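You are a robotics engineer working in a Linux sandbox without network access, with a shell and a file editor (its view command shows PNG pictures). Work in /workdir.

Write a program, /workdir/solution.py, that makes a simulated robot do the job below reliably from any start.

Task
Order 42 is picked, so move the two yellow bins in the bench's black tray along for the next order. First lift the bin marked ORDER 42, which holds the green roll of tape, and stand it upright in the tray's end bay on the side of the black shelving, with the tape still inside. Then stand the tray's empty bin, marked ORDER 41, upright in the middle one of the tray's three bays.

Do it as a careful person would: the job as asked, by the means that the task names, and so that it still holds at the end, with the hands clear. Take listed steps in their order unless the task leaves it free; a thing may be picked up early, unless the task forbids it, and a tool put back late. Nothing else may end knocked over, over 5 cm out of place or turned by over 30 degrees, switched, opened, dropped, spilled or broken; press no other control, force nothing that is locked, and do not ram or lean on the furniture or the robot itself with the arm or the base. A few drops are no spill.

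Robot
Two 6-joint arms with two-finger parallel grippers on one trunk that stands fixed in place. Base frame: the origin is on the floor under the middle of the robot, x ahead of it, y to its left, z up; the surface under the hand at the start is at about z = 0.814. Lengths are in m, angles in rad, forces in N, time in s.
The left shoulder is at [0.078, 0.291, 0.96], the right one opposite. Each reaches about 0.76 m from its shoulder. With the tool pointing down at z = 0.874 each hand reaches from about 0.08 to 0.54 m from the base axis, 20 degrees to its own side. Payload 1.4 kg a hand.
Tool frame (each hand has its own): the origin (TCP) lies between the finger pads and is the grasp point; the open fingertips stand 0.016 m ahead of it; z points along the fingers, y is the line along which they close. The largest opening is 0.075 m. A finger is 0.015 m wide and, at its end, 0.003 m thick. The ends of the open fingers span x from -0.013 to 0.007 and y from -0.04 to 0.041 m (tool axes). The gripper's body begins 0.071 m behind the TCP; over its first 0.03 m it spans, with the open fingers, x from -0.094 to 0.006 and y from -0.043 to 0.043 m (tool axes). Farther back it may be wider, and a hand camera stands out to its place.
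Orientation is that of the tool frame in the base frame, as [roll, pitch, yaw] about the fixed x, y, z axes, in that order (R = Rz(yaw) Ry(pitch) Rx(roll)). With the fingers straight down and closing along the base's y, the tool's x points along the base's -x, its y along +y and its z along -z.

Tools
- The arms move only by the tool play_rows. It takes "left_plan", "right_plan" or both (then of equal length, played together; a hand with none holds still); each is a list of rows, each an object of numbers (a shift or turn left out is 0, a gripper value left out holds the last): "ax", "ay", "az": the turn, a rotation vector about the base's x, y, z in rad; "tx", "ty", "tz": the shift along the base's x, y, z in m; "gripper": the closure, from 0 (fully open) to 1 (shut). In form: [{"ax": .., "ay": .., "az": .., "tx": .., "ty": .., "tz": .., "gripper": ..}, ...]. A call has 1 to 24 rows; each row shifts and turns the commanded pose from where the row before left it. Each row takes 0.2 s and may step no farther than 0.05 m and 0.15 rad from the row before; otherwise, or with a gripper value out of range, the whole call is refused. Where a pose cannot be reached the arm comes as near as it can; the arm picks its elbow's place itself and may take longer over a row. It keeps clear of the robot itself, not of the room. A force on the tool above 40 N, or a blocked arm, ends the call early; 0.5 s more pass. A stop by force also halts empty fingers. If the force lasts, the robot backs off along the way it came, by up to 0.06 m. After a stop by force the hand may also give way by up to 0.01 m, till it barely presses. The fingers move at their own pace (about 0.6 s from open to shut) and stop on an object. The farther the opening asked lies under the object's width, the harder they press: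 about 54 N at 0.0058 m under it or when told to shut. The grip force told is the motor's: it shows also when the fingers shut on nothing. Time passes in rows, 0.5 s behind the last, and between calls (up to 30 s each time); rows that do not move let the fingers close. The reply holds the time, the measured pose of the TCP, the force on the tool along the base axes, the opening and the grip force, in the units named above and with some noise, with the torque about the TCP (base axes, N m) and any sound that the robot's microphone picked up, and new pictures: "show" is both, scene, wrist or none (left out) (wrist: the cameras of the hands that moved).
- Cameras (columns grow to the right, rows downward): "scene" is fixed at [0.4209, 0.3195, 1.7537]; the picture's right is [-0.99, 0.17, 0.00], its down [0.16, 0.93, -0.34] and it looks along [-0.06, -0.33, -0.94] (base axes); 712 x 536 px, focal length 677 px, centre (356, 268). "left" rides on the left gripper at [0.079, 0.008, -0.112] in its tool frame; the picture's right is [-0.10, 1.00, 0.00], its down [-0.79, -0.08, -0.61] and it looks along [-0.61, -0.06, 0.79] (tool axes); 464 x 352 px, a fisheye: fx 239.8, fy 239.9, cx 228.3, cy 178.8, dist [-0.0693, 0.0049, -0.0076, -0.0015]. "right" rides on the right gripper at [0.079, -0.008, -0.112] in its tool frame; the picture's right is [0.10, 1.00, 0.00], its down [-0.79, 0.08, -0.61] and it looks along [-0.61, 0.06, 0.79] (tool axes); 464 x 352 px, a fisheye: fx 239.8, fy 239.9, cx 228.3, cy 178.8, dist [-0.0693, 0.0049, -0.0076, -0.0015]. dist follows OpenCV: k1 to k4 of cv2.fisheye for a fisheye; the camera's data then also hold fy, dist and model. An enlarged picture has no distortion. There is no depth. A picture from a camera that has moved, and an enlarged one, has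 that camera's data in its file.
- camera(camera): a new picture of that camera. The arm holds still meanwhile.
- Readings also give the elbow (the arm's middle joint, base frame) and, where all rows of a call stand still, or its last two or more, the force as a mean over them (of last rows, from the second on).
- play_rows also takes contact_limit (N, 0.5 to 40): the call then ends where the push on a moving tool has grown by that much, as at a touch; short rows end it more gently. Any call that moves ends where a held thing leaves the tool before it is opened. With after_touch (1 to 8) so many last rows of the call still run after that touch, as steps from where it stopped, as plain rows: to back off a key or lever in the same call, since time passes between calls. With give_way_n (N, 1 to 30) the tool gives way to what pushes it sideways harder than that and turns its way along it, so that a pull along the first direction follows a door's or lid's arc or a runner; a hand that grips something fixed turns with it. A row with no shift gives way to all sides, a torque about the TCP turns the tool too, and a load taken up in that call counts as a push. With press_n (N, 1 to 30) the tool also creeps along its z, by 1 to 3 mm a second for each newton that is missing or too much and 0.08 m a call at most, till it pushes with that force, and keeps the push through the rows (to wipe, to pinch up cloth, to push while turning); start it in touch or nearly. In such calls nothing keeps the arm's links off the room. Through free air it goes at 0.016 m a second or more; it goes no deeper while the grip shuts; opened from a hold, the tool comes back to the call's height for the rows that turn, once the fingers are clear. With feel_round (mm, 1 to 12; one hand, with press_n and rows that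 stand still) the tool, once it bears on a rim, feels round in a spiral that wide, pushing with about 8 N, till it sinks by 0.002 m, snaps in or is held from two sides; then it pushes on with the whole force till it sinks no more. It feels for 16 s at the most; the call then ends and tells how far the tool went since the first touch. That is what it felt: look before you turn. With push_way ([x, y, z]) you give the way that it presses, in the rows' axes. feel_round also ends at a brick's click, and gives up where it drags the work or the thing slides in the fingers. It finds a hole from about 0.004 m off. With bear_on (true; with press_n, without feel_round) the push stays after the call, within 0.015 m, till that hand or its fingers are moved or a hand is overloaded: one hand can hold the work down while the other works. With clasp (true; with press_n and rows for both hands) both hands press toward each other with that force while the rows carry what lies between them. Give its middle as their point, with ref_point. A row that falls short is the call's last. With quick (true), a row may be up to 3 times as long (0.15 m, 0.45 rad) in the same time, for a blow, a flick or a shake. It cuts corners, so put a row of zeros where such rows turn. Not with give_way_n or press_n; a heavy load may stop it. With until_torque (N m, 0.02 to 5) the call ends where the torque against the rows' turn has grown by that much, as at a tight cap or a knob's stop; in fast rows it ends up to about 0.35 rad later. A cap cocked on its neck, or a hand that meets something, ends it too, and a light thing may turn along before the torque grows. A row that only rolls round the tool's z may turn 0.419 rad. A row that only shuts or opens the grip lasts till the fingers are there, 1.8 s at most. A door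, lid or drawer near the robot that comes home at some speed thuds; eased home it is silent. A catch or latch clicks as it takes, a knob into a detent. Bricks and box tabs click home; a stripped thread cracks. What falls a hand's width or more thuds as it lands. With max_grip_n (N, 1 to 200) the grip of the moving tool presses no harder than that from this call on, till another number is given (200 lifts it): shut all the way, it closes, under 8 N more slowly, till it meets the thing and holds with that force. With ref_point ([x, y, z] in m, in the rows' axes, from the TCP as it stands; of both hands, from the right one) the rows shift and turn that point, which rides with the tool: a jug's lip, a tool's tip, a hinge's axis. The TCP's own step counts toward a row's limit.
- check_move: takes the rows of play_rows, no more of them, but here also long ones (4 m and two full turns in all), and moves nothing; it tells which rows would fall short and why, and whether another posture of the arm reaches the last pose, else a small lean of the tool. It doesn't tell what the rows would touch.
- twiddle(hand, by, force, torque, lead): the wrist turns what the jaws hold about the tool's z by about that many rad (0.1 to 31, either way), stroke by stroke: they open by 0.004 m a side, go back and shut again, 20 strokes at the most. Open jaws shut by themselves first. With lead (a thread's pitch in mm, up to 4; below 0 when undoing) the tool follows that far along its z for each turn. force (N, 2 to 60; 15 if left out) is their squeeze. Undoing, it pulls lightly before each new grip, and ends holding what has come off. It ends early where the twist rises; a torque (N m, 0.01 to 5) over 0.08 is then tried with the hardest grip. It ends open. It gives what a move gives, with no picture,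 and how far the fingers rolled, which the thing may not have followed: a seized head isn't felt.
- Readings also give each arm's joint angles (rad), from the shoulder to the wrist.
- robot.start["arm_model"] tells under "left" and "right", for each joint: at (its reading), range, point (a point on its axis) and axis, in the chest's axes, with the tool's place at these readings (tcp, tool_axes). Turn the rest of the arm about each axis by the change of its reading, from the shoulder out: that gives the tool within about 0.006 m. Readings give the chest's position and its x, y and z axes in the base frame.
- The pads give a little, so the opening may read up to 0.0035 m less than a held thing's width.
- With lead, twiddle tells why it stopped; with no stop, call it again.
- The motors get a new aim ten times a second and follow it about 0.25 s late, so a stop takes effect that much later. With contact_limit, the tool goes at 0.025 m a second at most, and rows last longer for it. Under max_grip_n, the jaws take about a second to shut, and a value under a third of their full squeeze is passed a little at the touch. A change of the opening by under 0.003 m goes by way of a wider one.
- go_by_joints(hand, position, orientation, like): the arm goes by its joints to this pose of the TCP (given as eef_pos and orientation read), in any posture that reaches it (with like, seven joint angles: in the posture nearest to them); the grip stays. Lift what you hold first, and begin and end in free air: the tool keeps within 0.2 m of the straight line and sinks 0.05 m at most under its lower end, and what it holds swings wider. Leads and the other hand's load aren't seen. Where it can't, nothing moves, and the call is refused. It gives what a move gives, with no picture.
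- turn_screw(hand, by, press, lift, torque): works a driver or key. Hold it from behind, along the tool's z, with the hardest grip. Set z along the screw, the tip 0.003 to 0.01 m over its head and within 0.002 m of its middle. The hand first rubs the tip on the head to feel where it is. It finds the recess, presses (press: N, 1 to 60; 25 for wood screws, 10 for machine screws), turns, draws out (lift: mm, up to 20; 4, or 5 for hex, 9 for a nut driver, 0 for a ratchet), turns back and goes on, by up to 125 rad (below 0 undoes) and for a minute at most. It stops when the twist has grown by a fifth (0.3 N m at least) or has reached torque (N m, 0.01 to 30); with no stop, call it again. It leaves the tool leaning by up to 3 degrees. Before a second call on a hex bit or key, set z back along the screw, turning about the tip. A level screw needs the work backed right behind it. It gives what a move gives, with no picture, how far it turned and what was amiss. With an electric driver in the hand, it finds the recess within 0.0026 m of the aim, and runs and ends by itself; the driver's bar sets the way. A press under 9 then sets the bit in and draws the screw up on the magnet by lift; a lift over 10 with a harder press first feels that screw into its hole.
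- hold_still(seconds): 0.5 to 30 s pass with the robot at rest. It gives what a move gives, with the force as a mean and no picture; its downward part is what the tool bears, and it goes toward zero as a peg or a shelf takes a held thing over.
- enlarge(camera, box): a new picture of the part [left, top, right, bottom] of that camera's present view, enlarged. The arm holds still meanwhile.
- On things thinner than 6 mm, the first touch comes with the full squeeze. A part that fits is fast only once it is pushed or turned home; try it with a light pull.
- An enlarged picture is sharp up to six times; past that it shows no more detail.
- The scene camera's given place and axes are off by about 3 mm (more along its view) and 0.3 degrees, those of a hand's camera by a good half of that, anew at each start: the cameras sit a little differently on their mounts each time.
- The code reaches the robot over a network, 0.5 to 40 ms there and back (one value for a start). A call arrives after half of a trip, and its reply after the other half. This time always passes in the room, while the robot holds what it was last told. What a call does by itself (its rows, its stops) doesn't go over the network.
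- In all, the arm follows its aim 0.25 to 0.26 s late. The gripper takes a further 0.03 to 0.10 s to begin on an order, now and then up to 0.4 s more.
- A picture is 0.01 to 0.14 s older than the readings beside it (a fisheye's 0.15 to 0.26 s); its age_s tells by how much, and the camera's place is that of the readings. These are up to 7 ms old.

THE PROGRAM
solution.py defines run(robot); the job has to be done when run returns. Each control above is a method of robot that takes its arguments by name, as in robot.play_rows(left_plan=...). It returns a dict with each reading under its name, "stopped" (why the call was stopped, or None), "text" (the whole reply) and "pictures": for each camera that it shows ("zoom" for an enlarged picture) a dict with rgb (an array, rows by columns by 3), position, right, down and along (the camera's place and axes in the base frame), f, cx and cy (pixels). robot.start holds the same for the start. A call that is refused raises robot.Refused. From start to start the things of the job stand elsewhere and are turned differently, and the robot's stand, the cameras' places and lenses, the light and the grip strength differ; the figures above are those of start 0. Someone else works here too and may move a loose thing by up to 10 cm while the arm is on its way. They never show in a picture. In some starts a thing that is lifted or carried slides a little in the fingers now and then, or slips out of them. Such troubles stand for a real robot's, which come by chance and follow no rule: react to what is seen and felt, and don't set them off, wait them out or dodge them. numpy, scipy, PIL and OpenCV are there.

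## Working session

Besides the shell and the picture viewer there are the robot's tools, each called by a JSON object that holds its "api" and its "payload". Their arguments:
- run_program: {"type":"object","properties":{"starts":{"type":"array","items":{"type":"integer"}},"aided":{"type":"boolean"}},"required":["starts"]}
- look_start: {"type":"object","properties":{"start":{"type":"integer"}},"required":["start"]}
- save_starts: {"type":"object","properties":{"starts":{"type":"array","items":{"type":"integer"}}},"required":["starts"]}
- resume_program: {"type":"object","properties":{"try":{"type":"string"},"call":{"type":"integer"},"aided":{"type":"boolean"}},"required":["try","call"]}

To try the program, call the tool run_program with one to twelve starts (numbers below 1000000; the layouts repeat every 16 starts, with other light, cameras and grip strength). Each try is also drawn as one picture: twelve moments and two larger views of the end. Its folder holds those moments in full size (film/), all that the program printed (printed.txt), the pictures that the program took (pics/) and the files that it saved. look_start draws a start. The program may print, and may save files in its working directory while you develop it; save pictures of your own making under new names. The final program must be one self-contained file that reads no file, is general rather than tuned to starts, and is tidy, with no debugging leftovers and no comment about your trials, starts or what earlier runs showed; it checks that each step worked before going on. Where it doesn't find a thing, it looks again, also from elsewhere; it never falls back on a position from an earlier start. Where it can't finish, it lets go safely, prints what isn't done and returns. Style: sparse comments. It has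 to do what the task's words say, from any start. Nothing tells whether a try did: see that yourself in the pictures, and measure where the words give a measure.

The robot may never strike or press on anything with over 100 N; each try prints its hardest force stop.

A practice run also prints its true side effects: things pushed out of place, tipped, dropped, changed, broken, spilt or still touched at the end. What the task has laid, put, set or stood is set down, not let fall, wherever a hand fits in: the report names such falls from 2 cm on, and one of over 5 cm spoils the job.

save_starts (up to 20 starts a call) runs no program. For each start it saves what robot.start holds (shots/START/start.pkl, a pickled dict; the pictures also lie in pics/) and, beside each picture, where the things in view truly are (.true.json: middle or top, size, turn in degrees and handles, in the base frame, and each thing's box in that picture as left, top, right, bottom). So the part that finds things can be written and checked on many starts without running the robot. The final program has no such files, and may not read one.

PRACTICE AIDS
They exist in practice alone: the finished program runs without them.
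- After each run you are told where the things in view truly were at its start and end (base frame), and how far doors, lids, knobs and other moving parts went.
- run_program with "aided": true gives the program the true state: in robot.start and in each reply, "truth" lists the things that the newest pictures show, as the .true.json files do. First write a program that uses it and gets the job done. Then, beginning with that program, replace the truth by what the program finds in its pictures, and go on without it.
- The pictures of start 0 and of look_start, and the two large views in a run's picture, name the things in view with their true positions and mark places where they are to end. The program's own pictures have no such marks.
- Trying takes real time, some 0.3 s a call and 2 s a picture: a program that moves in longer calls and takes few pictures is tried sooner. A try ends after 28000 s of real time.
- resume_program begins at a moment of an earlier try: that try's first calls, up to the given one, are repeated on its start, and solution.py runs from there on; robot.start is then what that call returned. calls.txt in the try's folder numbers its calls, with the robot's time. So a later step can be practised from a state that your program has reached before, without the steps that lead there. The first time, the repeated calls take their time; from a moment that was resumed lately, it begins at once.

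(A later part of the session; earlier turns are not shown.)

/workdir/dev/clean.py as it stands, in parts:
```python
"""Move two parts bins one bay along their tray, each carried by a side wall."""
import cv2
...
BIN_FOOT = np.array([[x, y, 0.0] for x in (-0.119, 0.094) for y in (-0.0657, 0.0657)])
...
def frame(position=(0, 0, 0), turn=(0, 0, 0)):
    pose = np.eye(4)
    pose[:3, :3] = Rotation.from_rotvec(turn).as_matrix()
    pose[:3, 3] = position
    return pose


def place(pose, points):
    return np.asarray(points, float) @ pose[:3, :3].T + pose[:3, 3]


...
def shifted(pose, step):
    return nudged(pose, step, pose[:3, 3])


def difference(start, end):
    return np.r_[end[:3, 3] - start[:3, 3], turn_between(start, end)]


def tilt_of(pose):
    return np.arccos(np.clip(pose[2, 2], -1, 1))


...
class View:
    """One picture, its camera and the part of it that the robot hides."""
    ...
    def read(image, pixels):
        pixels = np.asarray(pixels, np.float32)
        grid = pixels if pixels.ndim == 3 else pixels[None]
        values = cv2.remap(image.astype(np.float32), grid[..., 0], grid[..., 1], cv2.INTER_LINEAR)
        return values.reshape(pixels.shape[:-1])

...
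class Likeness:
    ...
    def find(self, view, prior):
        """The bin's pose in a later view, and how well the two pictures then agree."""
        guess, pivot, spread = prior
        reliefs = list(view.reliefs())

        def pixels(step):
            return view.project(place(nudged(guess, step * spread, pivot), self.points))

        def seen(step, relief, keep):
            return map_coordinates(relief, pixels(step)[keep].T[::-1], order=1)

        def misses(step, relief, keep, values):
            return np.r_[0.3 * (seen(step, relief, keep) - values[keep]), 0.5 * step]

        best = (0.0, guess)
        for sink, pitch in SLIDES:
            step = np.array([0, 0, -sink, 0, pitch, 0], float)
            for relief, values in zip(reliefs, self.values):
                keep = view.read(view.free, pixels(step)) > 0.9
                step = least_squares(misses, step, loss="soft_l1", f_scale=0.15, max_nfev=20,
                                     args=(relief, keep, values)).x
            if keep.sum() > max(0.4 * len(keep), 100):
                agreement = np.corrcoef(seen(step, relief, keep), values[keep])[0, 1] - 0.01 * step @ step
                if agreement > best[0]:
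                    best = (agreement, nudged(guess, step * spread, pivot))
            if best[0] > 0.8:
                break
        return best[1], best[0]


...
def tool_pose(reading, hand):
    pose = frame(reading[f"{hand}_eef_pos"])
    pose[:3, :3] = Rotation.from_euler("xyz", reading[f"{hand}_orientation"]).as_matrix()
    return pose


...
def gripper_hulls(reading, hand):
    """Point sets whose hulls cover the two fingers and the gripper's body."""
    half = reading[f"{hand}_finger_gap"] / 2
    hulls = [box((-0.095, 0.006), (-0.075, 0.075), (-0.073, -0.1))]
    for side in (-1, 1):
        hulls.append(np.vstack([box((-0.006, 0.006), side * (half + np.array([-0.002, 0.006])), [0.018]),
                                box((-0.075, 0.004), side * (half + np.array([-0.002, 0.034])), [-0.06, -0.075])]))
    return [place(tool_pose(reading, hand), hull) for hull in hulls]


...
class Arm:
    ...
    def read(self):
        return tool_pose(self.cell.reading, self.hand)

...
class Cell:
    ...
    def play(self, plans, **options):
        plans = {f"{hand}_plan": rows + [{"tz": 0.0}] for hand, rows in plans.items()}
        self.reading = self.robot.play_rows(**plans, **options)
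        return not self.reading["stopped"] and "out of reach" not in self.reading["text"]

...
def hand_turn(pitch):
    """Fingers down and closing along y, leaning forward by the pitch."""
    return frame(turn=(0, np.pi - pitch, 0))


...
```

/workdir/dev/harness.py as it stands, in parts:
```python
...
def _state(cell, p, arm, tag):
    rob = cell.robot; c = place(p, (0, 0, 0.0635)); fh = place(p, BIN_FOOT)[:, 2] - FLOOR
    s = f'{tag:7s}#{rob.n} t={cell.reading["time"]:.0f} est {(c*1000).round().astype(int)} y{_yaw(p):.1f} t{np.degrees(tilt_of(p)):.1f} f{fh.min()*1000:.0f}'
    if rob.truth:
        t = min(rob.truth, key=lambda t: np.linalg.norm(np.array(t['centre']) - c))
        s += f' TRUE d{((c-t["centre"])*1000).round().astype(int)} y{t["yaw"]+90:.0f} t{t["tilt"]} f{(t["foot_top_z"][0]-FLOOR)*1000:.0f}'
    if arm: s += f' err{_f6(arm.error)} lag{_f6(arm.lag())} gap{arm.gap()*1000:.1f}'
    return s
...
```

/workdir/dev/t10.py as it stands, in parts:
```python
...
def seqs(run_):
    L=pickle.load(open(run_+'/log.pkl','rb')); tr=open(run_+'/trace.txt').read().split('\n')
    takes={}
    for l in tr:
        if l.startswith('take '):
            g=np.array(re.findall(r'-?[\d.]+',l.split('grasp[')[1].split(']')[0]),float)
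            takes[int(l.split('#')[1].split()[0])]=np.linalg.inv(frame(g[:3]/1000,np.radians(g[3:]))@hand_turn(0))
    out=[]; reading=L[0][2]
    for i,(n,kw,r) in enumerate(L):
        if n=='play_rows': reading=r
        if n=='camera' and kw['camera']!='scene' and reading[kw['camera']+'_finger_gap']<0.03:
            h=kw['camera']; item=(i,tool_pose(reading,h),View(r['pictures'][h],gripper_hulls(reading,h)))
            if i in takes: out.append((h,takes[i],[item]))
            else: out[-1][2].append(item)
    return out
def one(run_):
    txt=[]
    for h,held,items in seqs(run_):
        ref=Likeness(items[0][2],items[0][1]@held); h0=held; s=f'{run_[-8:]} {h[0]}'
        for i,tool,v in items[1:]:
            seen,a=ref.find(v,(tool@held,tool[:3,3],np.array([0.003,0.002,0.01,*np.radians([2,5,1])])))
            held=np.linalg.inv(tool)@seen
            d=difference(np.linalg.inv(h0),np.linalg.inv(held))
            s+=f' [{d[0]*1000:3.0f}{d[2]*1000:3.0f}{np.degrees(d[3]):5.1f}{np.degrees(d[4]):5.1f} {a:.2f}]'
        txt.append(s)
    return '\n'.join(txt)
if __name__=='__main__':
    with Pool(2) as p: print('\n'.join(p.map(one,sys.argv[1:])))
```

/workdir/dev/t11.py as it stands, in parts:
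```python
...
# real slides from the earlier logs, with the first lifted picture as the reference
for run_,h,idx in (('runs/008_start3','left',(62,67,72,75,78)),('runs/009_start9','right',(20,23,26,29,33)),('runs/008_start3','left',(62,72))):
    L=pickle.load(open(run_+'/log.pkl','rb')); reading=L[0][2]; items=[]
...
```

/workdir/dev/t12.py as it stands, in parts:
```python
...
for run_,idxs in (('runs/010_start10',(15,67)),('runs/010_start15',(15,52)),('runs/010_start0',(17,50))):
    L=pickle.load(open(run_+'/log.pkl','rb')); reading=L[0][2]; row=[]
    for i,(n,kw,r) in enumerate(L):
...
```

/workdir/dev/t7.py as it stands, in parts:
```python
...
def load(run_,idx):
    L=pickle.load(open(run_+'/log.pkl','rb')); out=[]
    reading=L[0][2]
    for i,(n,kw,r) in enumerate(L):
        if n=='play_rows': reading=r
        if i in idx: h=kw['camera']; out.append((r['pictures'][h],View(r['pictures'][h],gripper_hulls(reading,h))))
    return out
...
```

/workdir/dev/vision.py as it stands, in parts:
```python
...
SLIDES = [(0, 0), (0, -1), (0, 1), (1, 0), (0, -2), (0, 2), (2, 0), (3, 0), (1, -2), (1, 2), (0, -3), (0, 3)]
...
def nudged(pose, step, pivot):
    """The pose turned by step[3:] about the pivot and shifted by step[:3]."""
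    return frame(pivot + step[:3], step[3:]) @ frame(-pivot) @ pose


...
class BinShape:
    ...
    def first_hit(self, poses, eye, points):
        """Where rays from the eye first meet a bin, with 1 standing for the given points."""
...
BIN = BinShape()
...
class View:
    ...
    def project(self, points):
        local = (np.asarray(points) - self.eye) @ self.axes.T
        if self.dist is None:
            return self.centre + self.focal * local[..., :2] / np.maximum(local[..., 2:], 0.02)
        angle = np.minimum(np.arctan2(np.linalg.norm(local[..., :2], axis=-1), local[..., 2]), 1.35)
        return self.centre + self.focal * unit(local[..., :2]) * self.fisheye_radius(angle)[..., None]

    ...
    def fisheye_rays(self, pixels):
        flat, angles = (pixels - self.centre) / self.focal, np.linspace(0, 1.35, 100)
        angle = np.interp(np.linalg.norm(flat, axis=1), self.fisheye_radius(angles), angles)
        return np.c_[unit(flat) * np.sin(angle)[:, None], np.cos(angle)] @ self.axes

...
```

View /tmp/m.png

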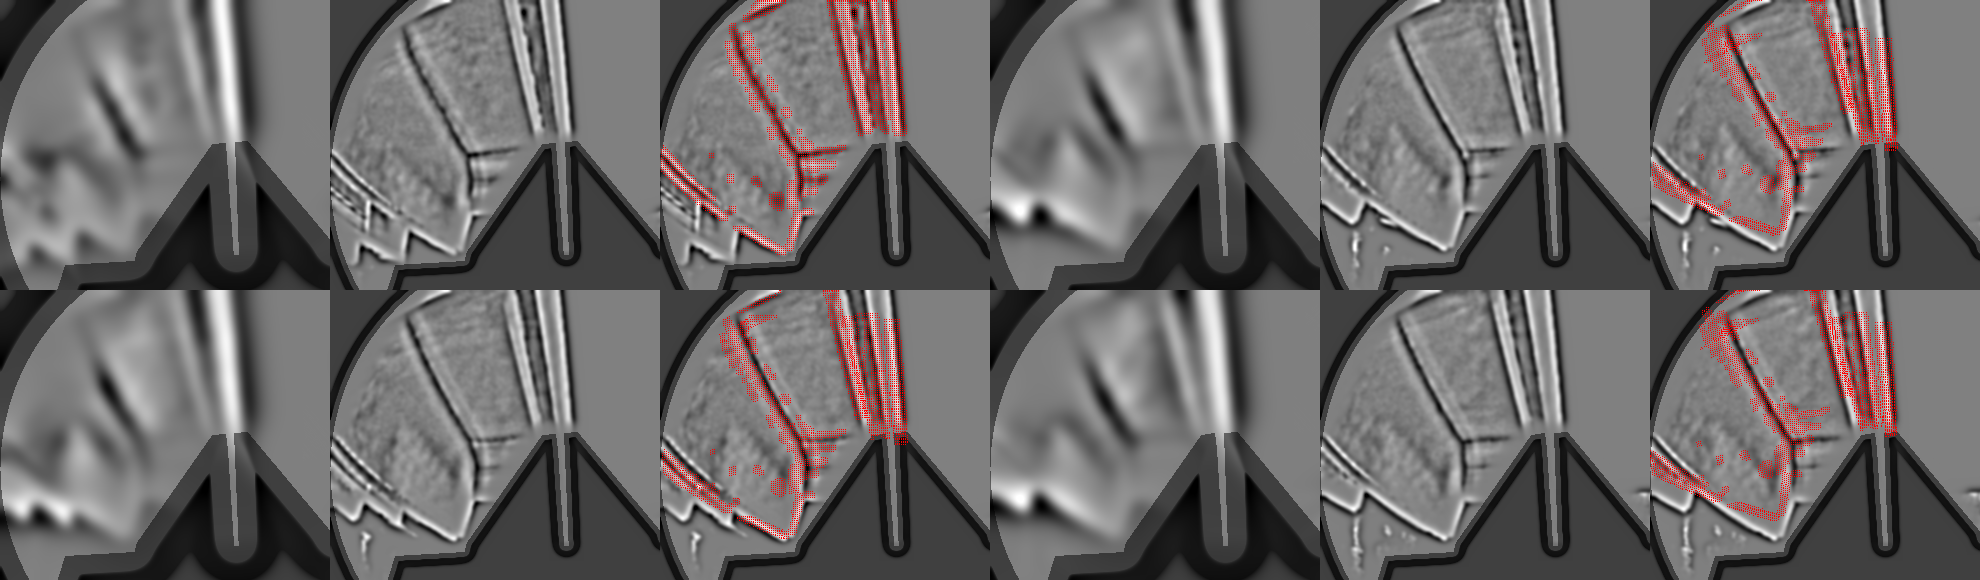

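```bash
cd /workdir && cat > dev/t14.py <<'EOF'
# tracker against truth
import sys,pickle,re,glob,time,os
os.environ['OMP_NUM_THREADS']='1'; os.environ['OPENBLAS_NUM_THREADS']='1'
sys.path.insert(0,'dev')
import clean
from clean import *
cv2.setNumThreads(1)
from multiprocessing import Pool
np.set_printoptions(suppress=True,linewidth=200)
def nums(s): return np.array(re.findall(r'-?[\d.]+',s),float)
def seqs(run_):
    L=pickle.load(open(run_+'/log.pkl','rb')); tr=open(run_+'/trace.txt').read().split('\n')
    takes={}
    for l in tr:
        if l.startswith('take '):
            g=nums(l.split('grasp[')[1].split(']')[0]); e=nums(l.split('err[')[1].split(']')[0])
            takes[int(l.split('#')[1].split()[0])]=(np.linalg.inv(frame(g[:3]/1000,np.radians(g[3:]))@hand_turn(0)),np.r_[e[:3]/1000,np.radians(e[3:])])
    out=[]; reading=L[0][2]
    for i,(n,kw,r) in enumerate(L):
        if n=='play_rows': reading=r
        if n=='camera' and kw['camera']!='scene' and reading[kw['camera']+'_finger_gap']<0.03:
            h=kw['camera']; tr_=[]; zoom=None
            if i+1<len(L) and L[i+1][0]=='enlarge':
                tr_=[t for t in L[i+1][2].get('truth') or [] if t['name']=='parts bin' and t['centre'][2]<1.0]; zoom=L[i+1][2]['pictures']['zoom']
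            item=(i,tool_pose(reading,h),View(r['pictures'][h],gripper_hulls(reading,h)),tr_,zoom,reading)
            if i in takes: out.append((h,*takes[i],[item]))
            else: out[-1][3].append(item)
    return out
SPREAD=np.array([0.003,0.002,0.01,*np.radians([2,5,1])])
def one(args):
    run_,cls=args; txt=[]; E=[]
    for h,held,err,items in seqs(run_):
        ref=cls(items[0][2],items[0][1]@held); h0=held; s=f'{run_[5:]:12s} {h[0]}'
        for i,tool,v,tr_,zoom,reading in items[1:]:
            t0=time.process_time()
            seen,a=ref.find(v,(tool@held,tool[:3,3],SPREAD)); dt=time.process_time()-t0
            held=np.linalg.inv(tool)@seen
            d=difference(np.linalg.inv(h0),np.linalg.inv(held))
            s+=f' [{d[0]*1000:2.0f}{d[2]*1000:3.0f}{np.degrees(d[3]):3.0f}{np.degrees(d[4]):3.0f} {a*100:.0f}'
            if tr_:
                p=shifted(tool,err)@held; c=place(p,(0,0,.0635)); t=min(tr_,key=lambda t:np.linalg.norm(np.array(t['centre'])-c))
                e=[*((c-t['centre'])*1000),np.degrees(tilt_of(p))-t['tilt'],(place(p,BIN_FOOT)[:,2].min()-t['foot_top_z'][0])*1000,a,dt]
                E.append(e); s+=f'|z{e[2]:.0f} t{e[3]:.0f} f{e[4]:.0f}'
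            s+=']'
        txt.append(s)
    return '\n'.join(txt),E
def evaluate(cls,runs,show=True):
    with Pool(2) as p: R=p.map(one,[(r,cls) for r in runs],1)
    if show: print('\n'.join(r[0] for r in R))
    E=np.array([e for r in R for e in r[1]])
    print(cls.__name__,len(E),'mean',E.mean(0).round(2),'sd',E.std(0).round(2),'p95',np.percentile(np.abs(E-E.mean(0)),95,0).round(1)[:5],'max',np.abs(E-E.mean(0)).max(0).round(1)[:5],'minA',E[:,5].min().round(2))
RUNS=sorted(glob.glob('runs/010_*')+glob.glob('runs/011_*'))
if __name__=='__main__': evaluate(Likeness,sys.argv[1:] or RUNS)
EOF
time python3 dev/t14.py
```

```text
010_start0   r [-0  2 -0 -0 80|z-1 t-3 f2] [-0 -1  1 -0 78|z-2 t0 f-2] [ 0 -2  2 -0 81|z-1 t-0 f-1]
010_start0   l [-0  2 -2  0 77|z1 t-1 f2] [-1  2 -2 -0 78|z0 t0 f1] [-2  2 -2 -0 75|z1 t1 f-2] [-2  1 -2 -0 73|z1 t2 f-1]
010_start1   r [ 0  1  2 -0 88|z1 t-1 f1] [-0  1  2 -0 89|z-1 t-1 f-0] [ 0  2  2 -0 86|z-2 t2 f-5]
010_start1   l [-1  0 -3 -0 72|z1 t-1 f2] [-1 -0 -3 -0 72|z2 t-1 f4] [-2 -1 -3 -0 72|z4 t-0 f4]
010_start10  r [ 0  5  1  1 69|z-1 t-2 f-0] [ 0  4  1  1 73|z-2 t-3 f3] [ 1  4  1  1 74|z-0 t0 f-0] [-1  2  2  1 73|z-1 t2 f-3] [-1  1  2  1 72|z-2 t0 f-3]
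010_start10  l [-2  0 -2 -0 60|z1 t-1 f3] [-0  2 -1  0 62|z-1 t0 f-0] [-5  3 -1 -0 57|z0 t-1 f2] [-7  0 -2 -1 56|z3 t-0 f4]
010_start15  r [-1 -1  2 -1 82|z3 t-0 f3] [-1 -2  3 -1 85|z1 t-1 f2] [-0 -3  3 -1 87|z1 t-0 f2] [ 1 -3  3 -1 86|z0 t0 f0]
010_start15  l [-5  2 -1 -0 57|z-0 t-1 f3] [-4 -1 -3 -0 71|z1 t-1 f2] [-6  7 -2  0 56|z-0 t-0 f1] [-10  9 -1  0 57|z-1 t-1 f0] [-9  6 -2 -0 60|z1 t-0 f2]
010_start4   r [ 0  2  1 -0 76|z-1 t-2 f2] [-1  2  2 -0 82|z-0 t-1 f1] [-2  1  2 -0 76|z-2 t-0 f-1]
010_start4   l [ 1  2 -2  0 77|z1 t-1 f3] [-0  1 -2 -0 79|z1 t-1 f2] [ 3  1 -2  0 77|z0 t-1 f2] [ 2  1 -2  0 77|z1 t-1 f2]
010_start5   r [-0  0 -0 -0 91|z0 t-1 f2] [-0  0  0 -0 86|z-1 t1 f-2] [-0  1  0 -0 80|z-2 t1 f-3]
010_start5   l [-1  1 -2  0 78|z1 t-0 f2] [-0  0 -2  0 77|z1 t0 f1] [-0  1 -2  0 70|z1 t-1 f1] [-0  1 -2  0 64|z2 t-1 f3]
010_start6   r [ 0  1  0 -0 83|z-0 t-2 f3] [-0 -0  1 -0 81|z1 t1 f-1] [ 1 -3  2 -0 81|z0 t0 f-1] [ 1 -2  2 -0 81|z-1 t-1 f-1]
010_start6   l [-0  1 -1  0 67|z-1 t-2 f1] [-1 -0 -2 -0 72|z-0 t-1 f2] [-3  0 -2  0 75|z-0 t-1 f2]
010_start7   r [ 0  0  1 -0 85|z1 t-1 f2] [ 0 -0  1 -0 81|z-0 t0 f-0] [ 0  0  0 -1 79|z-2 t0 f-2]
010_start7   l [-2  1 -1 -0 63|z2 t-1 f4] [-3 -0 -2 -1 66|z3 t-0 f6] [-1  2 -2 -0 66|z6 t-0 f7] [-1  1 -2 -0 67|z5 t-0 f7]
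011_start16  r [ 0  3  0  0 71|z-1 t-3 f3]
011_start16  r [-0 11  0  1 72|z1 t-0 f2] [-1 13 -0  1 74|z-0 t-0 f-0] [-0  9  2  1 73|z2 t1 f0] [-0  9  1  1 75|z2 t1 f1] [-0 10  1  1 73|z1 t0 f2] [-1  8  2  1 72|z2 t-1 f2]
011_start16  l [-1  0 -3  0 84|z1 t-0 f2] [-2  1 -3  0 80|z-0 t-0 f0] [-3 -2 -3  2 80|z0 t-0 f2] [-1 -3 -3  2 77|z1 t-1 f1] [-4 -0 -7 -2 54|z8 t3 f4] [-6 -1 -8 -2 66|z9 t3 f3] [-8  7 -7  0 61|z2 t-0 f3] [-10  9 -6  1 66|z2 t-2 f6]
011_start18  r [-1  1  2  0 81|z1 t-1 f2] [-1 -0  2 -0 84|z0 t-0 f1]
011_start18  r [-0  2  1  0 88|z-2 t-2 f-0] [-0  2  1  0 88|z-1 t2 f-3] [-0  2  1  0 87|z-3 t1 f-5] [-0  1  1  0 86|z-3 t-0 f-1] [ 0  0  2 -0 86|z-3 t-1 f-2] [ 1 -0  2  0 83|z-3 t0 f-3]
011_start18  l [-2  0 -3 -0 81|z1 t-0 f1] [-5  1 -2 -0 82|z0 t-0 f1] [-7 -0 -3 -0 74|z1 t-0 f-0] [-7 -1 -3 -0 71|z0 t1 f1] [-8 15 -4 -2 53|z10 t0 f11] [-8 25 -3  0 67|z2 t-1 f4]
011_start21  r [-3  2  0 -1 78|z1 t-1 f2] [-3  2  0 -0 76|z-0 t1 f-2] [-2 13 -2  2 73|z-9 t2 f-14] [-1 14 -2  2 77|z-10 t3 f-17]
011_start21  l [-1  1 -1 -0 65|z-0 t-2 f3] [-0  1 -1 -0 66|z0 t0 f-1] [-0  4 -3  0 41|z23 t-3 f24] [ 0 34 -4  1 37]
011_start21  l [-1  1 -1  0 76|z-1 t-3 f4] [-0  0 -1  0 79|z0 t1 f-0] [-0  0 -1  0 78|z0 t1 f-0] [ 0  0 -1  0 74|z1 t-1 f0]
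011_start23  r [ 0  0  2 -0 89|z2 t-1 f3] [ 0  0  2  0 92|z2 t-1 f3] [ 0  0  2 -0 91|z1 t0 f0] [ 2 24  1 -1 81|z-2 t-0 f-2]
011_start23  r [-0  2  0 -0 88|z0 t0 f-1] [-0  2  1 -0 85|z-1 t-1 f-0] [-0  2  0 -1 84|z-3 t-0 f-3]
011_start23  l [ 0 -1 -2 -0 73|z1 t-2 f2] [ 1 -1 -2 -1 67|z1 t0 f1] [ 5 28 -1 -2 50|z1 t0 f0]
011_start23  l [-3  0  1 -4 56|z4 t1 f4] [-1  7  2-10 54|z-2 t5 f-11] [ 1  9  2-11 60|z-4 t-4 f8] [ 3 10  2-11 60|z-5 t-7 f14] [ 4 14  2-15 58|z-9 t-12 f22] [ 6 15  3-15 57|z-9 t-14 f26]
011_start28  r [ 2  2  0  2 74|z-1 t-2 f2] [ 1  2  0  2 73|z-2 t-3 f2] [ 0  0  1  2 74|z-1 t1 f-1] [-0 -0  1  2 73|z-2 t1 f-3] [ 1  2  1  2 70|z-3 t2 f-6] [ 3 30  3  1 69|z-2 t0 f-2]
011_start28  l [-2  1 -1 -0 67|z0 t-2 f1] [-4  2 -1 -0 67|z-1 t1 f-3] [-3  1 -1 -1 69|z-1 t1 f-2] [-2 -1 -2 -0 68|z-0 t0 f-1] [-1 17 -3 -4 63|z9 t4 f1] [ 2 26 -1 -1 73|z1 t-1 f4] [ 3 27 -1 -1 76|z1 t-1 f3]
011_start29  r [-0  1  2 -0 82|z1 t-2 f4] [-1  1  2  0 86|z-2 t-0 f-1] [-0  1  2 -0 85|z0 t0 f-1] [-0  1  2 -0 84|z-1 t1 f-2]
011_start29  r [-1  4 -0  0 78|z-1 t-4 f5] [-1  4 -0  0 78|z-1 t-3 f3] [-2  5 -1  0 79|z-2 t-3 f3] [-2  4 -0  0 79|z-2 t-3 f3]
011_start29  l [ 0 -0 -1 -0 49|z-1 t-1 f2]
011_start29  l [-3 -0 -2 -0 88|z0 t-0 f1] [-5  0 -2 -0 85|z1 t-0 f1] [-6  0 -2 -0 82|z0 t0 f0] [-5 -0 -2 -0 86|z-0 t-1 f2] [-6  0 -2 -0 82|z0 t1 f-1] [-7  0 -2 -0 79|z-0 t1 f-1]
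Likeness 143 mean [-0.87 -1.2   0.18 -0.54  1.3   0.74  1.84] sd [5.1  3.88 3.3  2.12 4.81 0.1  1.15] p95 [10.4  6.8  8.4  3.4  9.2] max [16.3 13.3 22.9 13.4 24.5] minA 0.41
real	2m17.821s
user	4m29.514s
sys	0m0.826s
```

```bash
cd /workdir && cat > dev/t15.py <<'EOF'
from t14 import *
class L2:
    P=1.0; FIRST=(0,1); STOP=0.8; PRI=3.0; IT=6; PEN=0.01; MIX=0.0; ROB=0.5
    STARTS=[(s,0,p) for s,p in SLIDES]
    def __init__(self, view, pose):
        off_tape = cv2.erode(1 - view.green.astype(np.uint8), np.ones((31, 31)))
        usable = (view.free * off_tape)[::2, ::2] > 0
        pixels = 2.0 * np.argwhere(usable)[:, ::-1]
        rays = view.fisheye_rays(pixels)
        depth = np.full(usable.shape, np.inf, np.float32)
        depth[usable] = BIN.first_hit([pose], view.eye, view.eye + rays)
        depth = cv2.erode(depth, np.ones((3, 3)))[usable]
        reliefs = list(view.reliefs())
        keep = (depth < 1) & (view.read(cv2.dilate(np.abs(reliefs[-1]), np.ones((5, 5))), pixels) > 0.6)
        self.points = place(np.linalg.inv(pose), view.eye + rays[keep] * depth[keep, None])
        self.values = [view.read(relief, pixels[keep]) for relief in reliefs]
        self.weights = depth[keep]**self.P; self.weights/=self.weights.sum()
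    def find(self, view, prior):
        guess, pivot, spread = prior
        levels=[(relief,*np.gradient(relief)[::-1],values) for relief,values in zip(view.reliefs(),self.values)]
        def pixels(step):
            return view.project(place(nudged(guess, step * spread, pivot), self.points))
        best=(0.0,guess)
        for sink,roll,pitch in self.STARTS:
          start=np.array([0,0,-sink,roll,pitch,0],float)
          at=pixels(start); flow=np.stack([(pixels(start+1e-3*e)-at)/1e-3 for e in np.eye(6)],-1)
          for first in self.FIRST:
            step=start.copy()
            for relief,across,down,values in levels[first:]:
                for _ in range(self.IT):
                    at=pixels(step); w=self.weights*(view.read(view.free,at)>0.9)
                    miss=view.read(relief,at)-values
                    slope=view.read(across,at)[:,None]*flow[:,0]+view.read(down,at)[:,None]*flow[:,1]
                    ws=slope.T*w/np.hypot(1,miss/self.ROB)*3000/self.PRI
                    step=step-np.linalg.solve(ws@slope+np.eye(6),ws@miss+step)
            if w.sum()>0.4:
                def corr(l):
                    c=np.cov(view.read(l[0],at),l[3],aweights=w); return c[0,1]/np.sqrt(c[0,0]*c[1,1]+1e-9)
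                a=(1-self.MIX)*corr(levels[2])+self.MIX*corr(levels[1])-self.PEN*step@step
                if a>best[0]: best=(a,nudged(guess,step*spread,pivot))
          if best[0]>self.STOP: break
        return best[1],best[0]
class P0(L2): P=0
class P2(L2): P=2
if __name__=='__main__':
    for n in sys.argv[2:]: evaluate(globals()[n],RUNS,sys.argv[1]=='1')
EOF
time python3 dev/t15.py 0 P0 L2 P2
```

```text
P0 143 mean [-1.43 -1.56  0.29 -0.5   1.36  0.76  0.23] sd [5.14 4.11 2.93 1.83 3.77 0.09 0.13] p95 [10.   7.7  8.2  3.4  5.5] max [17.8 16.9 11.3 10.9 18.5] minA 0.42
L2 143 mean [-1.08 -1.3   0.02 -0.37  0.83  0.79  0.17] sd [4.4  3.89 2.63 1.11 3.48 0.08 0.13] p95 [7.6 7.3 3.7 2.1 5.5] max [14.2 12.7 18.9  3.7 19.3] minA 0.48
P2 143 mean [-0.97 -1.28 -0.22 -0.3   0.42  0.82  0.15] sd [4.67 3.99 2.97 1.13 3.78 0.08 0.13] p95 [7.5 7.4 7.9 2.2 8.7] max [16.3 12.6 15.6  4.2 18.3] minA 0.52
real	0m48.554s
user	1m31.135s
sys	0m2.153s
```

```bash
cd /workdir && python3 dev/t15.py 1 L2 | grep -E "^011|L2"
python3 - <<'EOF'
import re
s=open('/workdir/dev/t15.py').read()
s=s.replace("if __name__=='__main__':","""GRID=sorted([(s,0,p) for s in (0,1,2,3) for p in (0,-1,1,-2,2,-3,3) if s+abs(p)<=4],key=lambda x:x[0]+abs(x[2]))
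class A(L2): STOP=0.9; STARTS=GRID
class B(A): PRI=10
class C(A): PRI=30
class D(B): PEN=0.005
class E(B): FIRST=(1,)
class F(B): MIX=0.5
class G(B): IT=10
if __name__=='__main__':""")
open('/workdir/dev/t15.py','w').write(s)
EOF
time python3 dev/t15.py 0 A B C D E F G
```

```text
011_start16  r [-1  2  1  0 73|z-0 t-2 f3]
011_start16  r [-0 12 -0  1 69|z0 t-0 f2] [-2 13 -0  1 73|z-0 t-0 f-0] [-1 11  1  1 71|z1 t1 f-0] [-1 11  1  1 73|z1 t0 f0] [-1 11  1  1 70|z1 t1 f1] [-0 11  1  1 68|z1 t-0 f1]
011_start16  l [-1  0 -3  0 86|z1 t-0 f2] [-2  0 -3  0 87|z0 t-1 f1] [-1 -3 -3  2 86|z0 t-0 f2] [-1 -2 -3  2 84|z1 t-1 f1] [ 2 11 -5  2 71|z1 t-1 f4] [ 3 10 -5  2 75|z1 t0 f1] [ 3 10 -5  2 80|z1 t1 f1] [ 4 10 -5  2 80|z2 t-0 f2]
011_start18  r [-1  0  2  0 84|z1 t-1 f2] [-1 -0  2 -0 88|z0 t-0 f0]
011_start18  r [-0  2  1  0 89|z-2 t-2 f0] [-0  0  2  0 91|z-1 t1 f-2] [-0  1  2 -0 90|z-2 t1 f-4] [ 0  0  2 -0 89|z-2 t-0 f-1] [ 0  0  2 -0 90|z-3 t-1 f-2] [ 0 -0  2 -0 87|z-3 t0 f-3]
011_start18  l [-1 -0 -3 -0 85|z1 t-0 f1] [-4 -0 -3 -0 87|z0 t0 f1] [-4 -0 -3 -0 82|z1 t-1 f0] [-2 -0 -3 -0 81|z1 t0 f1] [-6 14 -4 -2 65|z10 t0 f10] [-6 26 -2  0 76|z2 t-1 f3]
011_start21  r [-2  2  0 -0 81|z1 t-2 f3] [-2  2  1 -0 82|z-0 t1 f-1] [-2 14 -2  2 78|z-9 t3 f-15] [-0 14 -2  2 81|z-10 t3 f-17]
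011_start21  l [-1  1 -1  0 71|z-0 t-2 f3] [-1  1 -1 -0 71|z-0 t0 f-1] [ 2 35  3 -2 48|z-2 t1 f-3] [ 2 34  7 -2 66]
011_start21  l [-0  0 -1  0 75|z-1 t-2 f4] [-0 -0 -1  0 78|z1 t1 f0] [ 0 -1 -1  0 77|z1 t1 f0] [ 0 -0 -2  0 73|z1 t-1 f1]
011_start23  r [ 0  0  2  0 86|z2 t-1 f4] [ 0  0  2  0 91|z2 t-1 f3] [ 0  0  2 -0 90|z1 t0 f1] [ 2 24  1 -2 79|z-2 t-0 f-3]
011_start23  r [-0  3  0  0 83|z-0 t-0 f0] [-1  3  0  0 82|z-1 t-0 f-1] [-1  3  0  0 80|z-3 t-1 f-1]
011_start23  l [-0 -0 -2 -0 76|z1 t-2 f2] [ 0  0 -2 -0 76|z-0 t-0 f1] [ 3 32  1 -3 62|z-1 t2 f-5]
011_start23  l [-0  3 -1 -0 58|z0 t-3 f5] [-0  3 -1 -0 59|z1 t-1 f3] [-0  4 -1 -0 61|z1 t-1 f6] [ 0  4 -1 -0 61|z1 t-1 f7] [ 2 17  2  1 57|z-9 t-0 f-1] [ 4 33  4  4 61|z-19 t3 f-18]
011_start28  r [ 1 -0  1  2 80|z-0 t-2 f3] [ 1  0  1  2 80|z-0 t-2 f2] [ 1 -1  2  2 84|z-1 t-0 f0] [ 1 -2  2  2 84|z-1 t0 f-0] [ 0 -3  3  2 82|z-1 t0 f-1] [ 0 30  3  1 71|z-2 t1 f-3]
011_start28  l [ 0  0 -2 -0 72|z1 t-2 f2] [ 1  0 -2 -0 76|z0 t1 f-0] [ 1  0 -2 -0 75|z-0 t1 f-0] [ 0 -0 -2 -0 73|z-0 t-0 f-0] [ 1 28 -1 -1 67|z0 t1 f-1] [ 2 27 -1 -1 80|z1 t-1 f4] [ 2 27 -1 -1 80|z1 t-1 f3]
011_start29  r [-1  1  2  0 82|z1 t-2 f3] [-1  1  2  0 87|z-2 t-0 f-1] [-1  1  2 -0 86|z-0 t0 f-1] [-0  1  2 -0 84|z-1 t1 f-1]
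011_start29  r [-2  4 -0  0 79|z-1 t-4 f4] [-4  4 -0 -0 79|z-1 t-3 f3] [-4  3  0 -0 80|z-1 t-2 f3] [-3  3  0 -0 80|z-2 t-2 f2]
011_start29  l [-1  0 -2  0 75|z-1 t-1 f1]
011_start29  l [-2 -0 -2 -0 91|z0 t-0 f1] [-3  0 -2 -0 90|z1 t-1 f2] [-4  0 -2 -0 87|z0 t0 f0] [-3 -0 -3 -1 91|z-0 t-1 f2] [-2 -0 -3 -0 90|z1 t1 f-1] [-2 -0 -3 -0 87|z0 t1 f-1]
L2 143 mean [-1.08 -1.3   0.02 -0.37  0.83  0.79  0.18] sd [4.4  3.89 2.63 1.11 3.48 0.08 0.14] p95 [7.6 7.3 3.7 2.1 5.5] max [14.2 12.7 18.9  3.7 19.3] minA 0.48
A 143 mean [-1.15 -1.33  0.01 -0.37  0.81  0.79  0.52] sd [4.47 3.79 2.59 1.12 3.47 0.08 0.12] p95 [8.  7.2 3.7 2.1 5.5] max [13.6 12.7 18.2  3.7 19.1] minA 0.48
B 143 mean [-1.2  -1.32  0.03 -0.38  0.86  0.79  0.51] sd [4.35 3.78 2.49 1.12 3.39 0.08 0.12] p95 [8.  7.2 3.7 2.2 5.5] max [13.5 12.9 16.6  3.7 18.3] minA 0.48
C 143 mean [-1.31 -1.21  0.22 -0.44  1.11  0.79  0.53] sd [4.35 3.68 1.93 1.08 3.18 0.08 0.14] p95 [7.4 7.1 3.2 2.1 5.3] max [13.3 13.  10.4  3.7 18.4] minA 0.46
D 143 mean [-1.07 -1.36 -0.1  -0.35  0.65  0.8   0.56] sd [4.53 3.82 2.92 1.14 3.67 0.07 0.14] p95 [8.2 7.3 4.7 2.2 5.8] max [14.2 12.7 18.1  3.6 18.9] minA 0.58
E 143 mean [-1.14 -1.29  0.03 -0.38  0.84  0.79  0.28] sd [4.44 3.75 2.49 1.12 3.38 0.08 0.06] p95 [8.1 7.2 3.7 2.1 5.5] max [14.2 12.9 16.6  3.7 18.2] minA 0.48
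F 143 mean [-1.26 -1.32  0.15 -0.38  0.97  0.81  0.55] sd [4.33 3.77 2.53 1.15 3.12 0.07 0.15] p95 [7.6 7.3 3.6 2.3 4.6] max [12.9 12.9 17.2  4.6 17.7] minA 0.52
G 143 mean [-1.23 -1.32  0.04 -0.38  0.85  0.8   0.81] sd [4.45 3.77 2.51 1.11 3.4  0.08 0.21] p95 [8.3 7.3 3.7 2.1 5.5] max [13.9 12.8 16.8  3.7 18.3] minA 0.48
real	5m0.527s
user	9m29.672s
sys	0m5.211s
```

```bash
cd /workdir && cat > dev/t16.py <<'EOF'
from t15 import *
class H(C): FIRST=(1,)
class I(C): FIRST=(0,)
class J(C): MIX=0.3; STOP=0.85
def rec(args):
    run_,cls=args; rng=np.random.default_rng(len(run_)+int(run_[-1])); out=[]
    for h,held,err,items in seqs(run_):
        if len(items)<3: continue
        ref=cls(items[0][2],items[0][1]@held)
        i,tool,v,*_=items[2]
        true,a=ref.find(v,(tool@held,tool[:3,3],SPREAD))
        for k in range(4):
            off=np.array([rng.normal()*.002,0,rng.uniform(0,.02)*(k%2),np.radians(rng.normal()*1.5),np.radians(rng.uniform(-13,13)),0])
            g=nudged(true,off,tool[:3,3])
            seen,a2=ref.find(v,(g,tool[:3,3],SPREAD))
            out.append((np.abs(place(seen,BIN_FOOT)-place(true,BIN_FOOT)).max()*1000,a2))
    return out
if __name__=='__main__':
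    for n in sys.argv[1:]:
        cls=globals()[n]
        with Pool(2) as p: R=np.array(sum(p.map(rec,[(r,cls) for r in RUNS],1),[]))
        print(n,len(R),'foot err pct50/90/97/max',np.percentile(R[:,0],[50,90,97,100]).round(1),'n>8',(R[:,0]>8).sum(),'minA',R[:,1].min().round(2))
        for run_,h,idx in (('runs/008_start3','left',(62,67,72,75,78)),('runs/009_start9','right',(20,23,26,29,33))):
            L=pickle.load(open(run_+'/log.pkl','rb')); reading=L[0][2]; items=[]
            for i,(n,kw,r) in enumerate(L):
                if n=='play_rows': reading=r
                if i in idx: items.append((tool_pose(reading,h),View(r['pictures'][h],gripper_hulls(reading,h))))
            side=1 if h=='left' else -1
            h0=held=np.linalg.inv(frame((-0.008,side*0.063,0.101),(-side*0.045,0,0))@hand_turn(np.radians(22)))
            ref=cls(items[0][1],items[0][0]@held); s=''
            for tool,v in items[1:]:
                seen,a=ref.find(v,(tool@held,tool[:3,3],SPREAD))
                held=np.linalg.inv(tool)@seen; d=difference(np.linalg.inv(h0),np.linalg.inv(held))
                s+=f' [{d[0]*1000:3.0f}{d[2]*1000:3.0f}{np.degrees(d[3]):5.1f}{np.degrees(d[4]):5.1f} {a:.2f}]'
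            print(s)
EOF
time python3 dev/t16.py B C H I J; python3 dev/t15.py 1 C | grep -E "^011"
```

```text
B 132 foot err pct50/90/97/max [0.4 2.  2.6 3. ] n>8 0 minA 0.51
 [ -1 -1 -0.3  2.6 0.89] [ -0 -1 -0.2  6.6 0.72] [  1 -1 -0.1  6.7 0.73] [  1 -2 -0.2  6.7 0.74]
 [  0 -0  0.2 -0.1 0.95] [  1 -1  0.7 -0.1 0.80] [  1 -4  1.2  4.5 0.68] [  2 -3  1.1  4.7 0.80]
C 132 foot err pct50/90/97/max [0.7 2.1 2.6 3.7] n>8 0 minA 0.52
 [ -1 -1 -0.3  2.6 0.89] [ -1 -1 -0.2  6.5 0.72] [ -0 -1 -0.1  6.6 0.73] [  0 -2 -0.3  6.5 0.74]
 [  0 -0  0.2 -0.1 0.95] [  0 -1  0.7 -0.2 0.80] [  1 -3  1.2  4.6 0.68] [  1 -3  1.2  4.5 0.80]
H 132 foot err pct50/90/97/max [0.7 2.2 3.  3.6] n>8 0 minA 0.51
 [ -0 -1 -0.3  2.7 0.89] [ -0 -1 -0.2  6.5 0.72] [ -0 -1 -0.1  6.6 0.73] [  0 -2 -0.3  6.6 0.74]
 [  0 -0  0.2 -0.1 0.95] [  0 -1  0.7 -0.2 0.80] [  1 -4  1.2  4.5 0.68] [  1 -3  1.2  4.5 0.80]
I 132 foot err pct50/90/97/max [ 0.7  2.3  2.9 18. ] n>8 2 minA 0.51
 [ -1 -1 -0.3  2.6 0.89] [ -1 -1 -0.2  6.5 0.72] [ -0 -1 -0.1  6.6 0.73] [  0 -2 -0.3  6.5 0.74]
 [  0 -0  0.2 -0.1 0.95] [  0 -1  0.7 -0.2 0.80] [  1 -3  1.2  4.6 0.68] [  1 -3  1.2  4.7 0.80]
J 132 foot err pct50/90/97/max [0.7 2.1 2.6 3.6] n>8 0 minA 0.56
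 [ -0 -1 -0.3  2.7 0.90] [ -0 -1 -0.2  6.5 0.73] [ -0 -1 -0.1  6.6 0.74] [  0 -2 -0.3  6.5 0.76]
 [  0 -0  0.2 -0.1 0.95] [  0 -1  0.7 -0.2 0.82] [  1 -3  1.2  4.6 0.69] [  1 -3  1.2  4.5 0.82]
011_start16  r [-1  2  1  0 73|z-0 t-2 f3]
011_start16  r [-0 12 -0  1 69|z0 t-0 f2] [-1 13 -0  1 73|z-0 t-0 f0] [-1 11  0  1 71|z1 t1 f-1] [-1 11  1  1 72|z1 t1 f0] [-1 11  1  1 70|z0 t1 f1] [-1 11  1  1 68|z0 t0 f0]
011_start16  l [-1  0 -3  0 86|z1 t-0 f2] [-1  1 -3  0 87|z0 t-1 f0] [-1 -3 -3  2 86|z0 t-0 f2] [-1 -2 -3  2 84|z1 t-1 f1] [ 0 10 -6  2 77|z0 t-0 f2] [ 1  9 -6  2 78|z1 t-1 f2] [ 2 10 -6  2 83|z1 t0 f1] [ 3  9 -6  2 82|z2 t-0 f2]
011_start18  r [-1  1  2  0 84|z1 t-1 f2] [-1 -0  2 -0 88|z0 t-0 f1]
011_start18  r [-0  2  1  0 89|z-2 t-2 f0] [-0  0  2  0 91|z-1 t1 f-2] [-0  1  2 -0 90|z-2 t1 f-4] [ 0  0  2 -0 89|z-2 t-0 f-1] [ 0  0  2 -0 90|z-3 t-1 f-2] [ 0 -0  2 -0 87|z-3 t0 f-3]
011_start18  l [-0  0 -3 -0 85|z1 t-0 f1] [-2  0 -3 -0 87|z1 t-0 f1] [-3 -0 -3 -0 81|z1 t-1 f0] [-3 -0 -3 -0 82|z0 t0 f1] [-4 14 -4 -2 67|z11 t0 f11] [-5 26 -2  0 77|z2 t-1 f4]
011_start21  r [-1  2  0 -0 81|z1 t-2 f3] [-2  2  0 -0 81|z-0 t1 f-1] [-1 13 -1  2 78|z-8 t3 f-14] [-1 14 -2  2 81|z-10 t3 f-17]
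011_start21  l [-1  1 -1  0 71|z-0 t-2 f2] [-1  1 -1 -0 71|z-0 t1 f-1] [-3 32  2 -2 46|z-1 t-0 f-2] [-4 33  6 -2 64]
011_start21  l [-0  0 -1  0 75|z-1 t-3 f4] [-0 -0 -1  0 78|z1 t1 f0] [ 0 -1 -1  0 77|z1 t1 f0] [ 0 -0 -2  0 73|z1 t-1 f1]
011_start23  r [ 0  0  2  0 86|z2 t-1 f4] [ 0  0  2  0 91|z2 t-1 f3] [ 0  0  2 -0 90|z1 t0 f1] [ 2 23  1 -2 80|z-2 t-0 f-2]
011_start23  r [-0  3  0  0 83|z-0 t-0 f0] [-1  3  0  0 82|z-1 t-0 f-1] [-1  3  0  0 80|z-3 t-1 f-1]
011_start23  l [-0 -0 -2 -0 76|z1 t-2 f2] [-0  1 -2 -0 76|z-0 t-0 f0] [ 2 31  0 -3 63|z-1 t2 f-4]
011_start23  l [-0  3 -1 -0 58|z0 t-3 f6] [-0  3 -1 -0 59|z1 t-1 f3] [-0  4 -1 -0 61|z1 t-1 f6] [ 0  4 -1 -0 61|z1 t-1 f7] [ 0  4 -1 -1 57|z2 t-2 f9] [ 0  4 -1 -0 53|z2 t-1 f9]
011_start28  r [ 0  0  1  2 80|z-0 t-2 f3] [ 1  0  1  2 80|z-0 t-2 f2] [ 1 -2  2  2 87|z-1 t-0 f1] [ 1 -3  3  2 87|z-1 t0 f-1] [ 1 -3  3  2 86|z-1 t1 f-1] [ 1 29  3  1 71|z-2 t1 f-2]
011_start28  l [-0  0 -1 -0 72|z1 t-2 f2] [ 0  0 -2 -0 76|z-0 t1 f-1] [ 1  0 -2 -0 75|z-0 t1 f-0] [ 0 -0 -2 -0 73|z-0 t-0 f-0] [-0 27 -1 -1 66|z1 t1 f-1] [ 1 27 -1 -1 80|z1 t-2 f4] [ 1 27 -1 -1 80|z1 t-1 f3]
011_start29  r [-1  1  2  0 82|z1 t-2 f3] [-1  1  2  0 87|z-2 t-0 f-1] [-1  1  2 -0 86|z-0 t0 f-1] [-0  1  2 -0 84|z-1 t1 f-1]
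011_start29  r [-1  4 -0  0 79|z-1 t-4 f5] [-2  4 -0  0 79|z-1 t-3 f3] [-3  3  0 -0 80|z-1 t-3 f3] [-3  3  0 -0 80|z-2 t-2 f3]
011_start29  l [-0  0 -2  0 76|z-1 t-1 f1]
011_start29  l [-0  0 -2 -0 91|z0 t-0 f2] [-0  0 -2 -0 90|z1 t-0 f1] [ 0  1 -2  0 87|z0 t0 f-0] [ 0 -0 -2 -0 91|z-0 t-0 f1] [ 0 -0 -2 -0 90|z1 t1 f-0] [ 0 -0 -2 -0 88|z0 t1 f-1]
real	3m49.180s
user	6m45.630s
sys	0m3.626s
```

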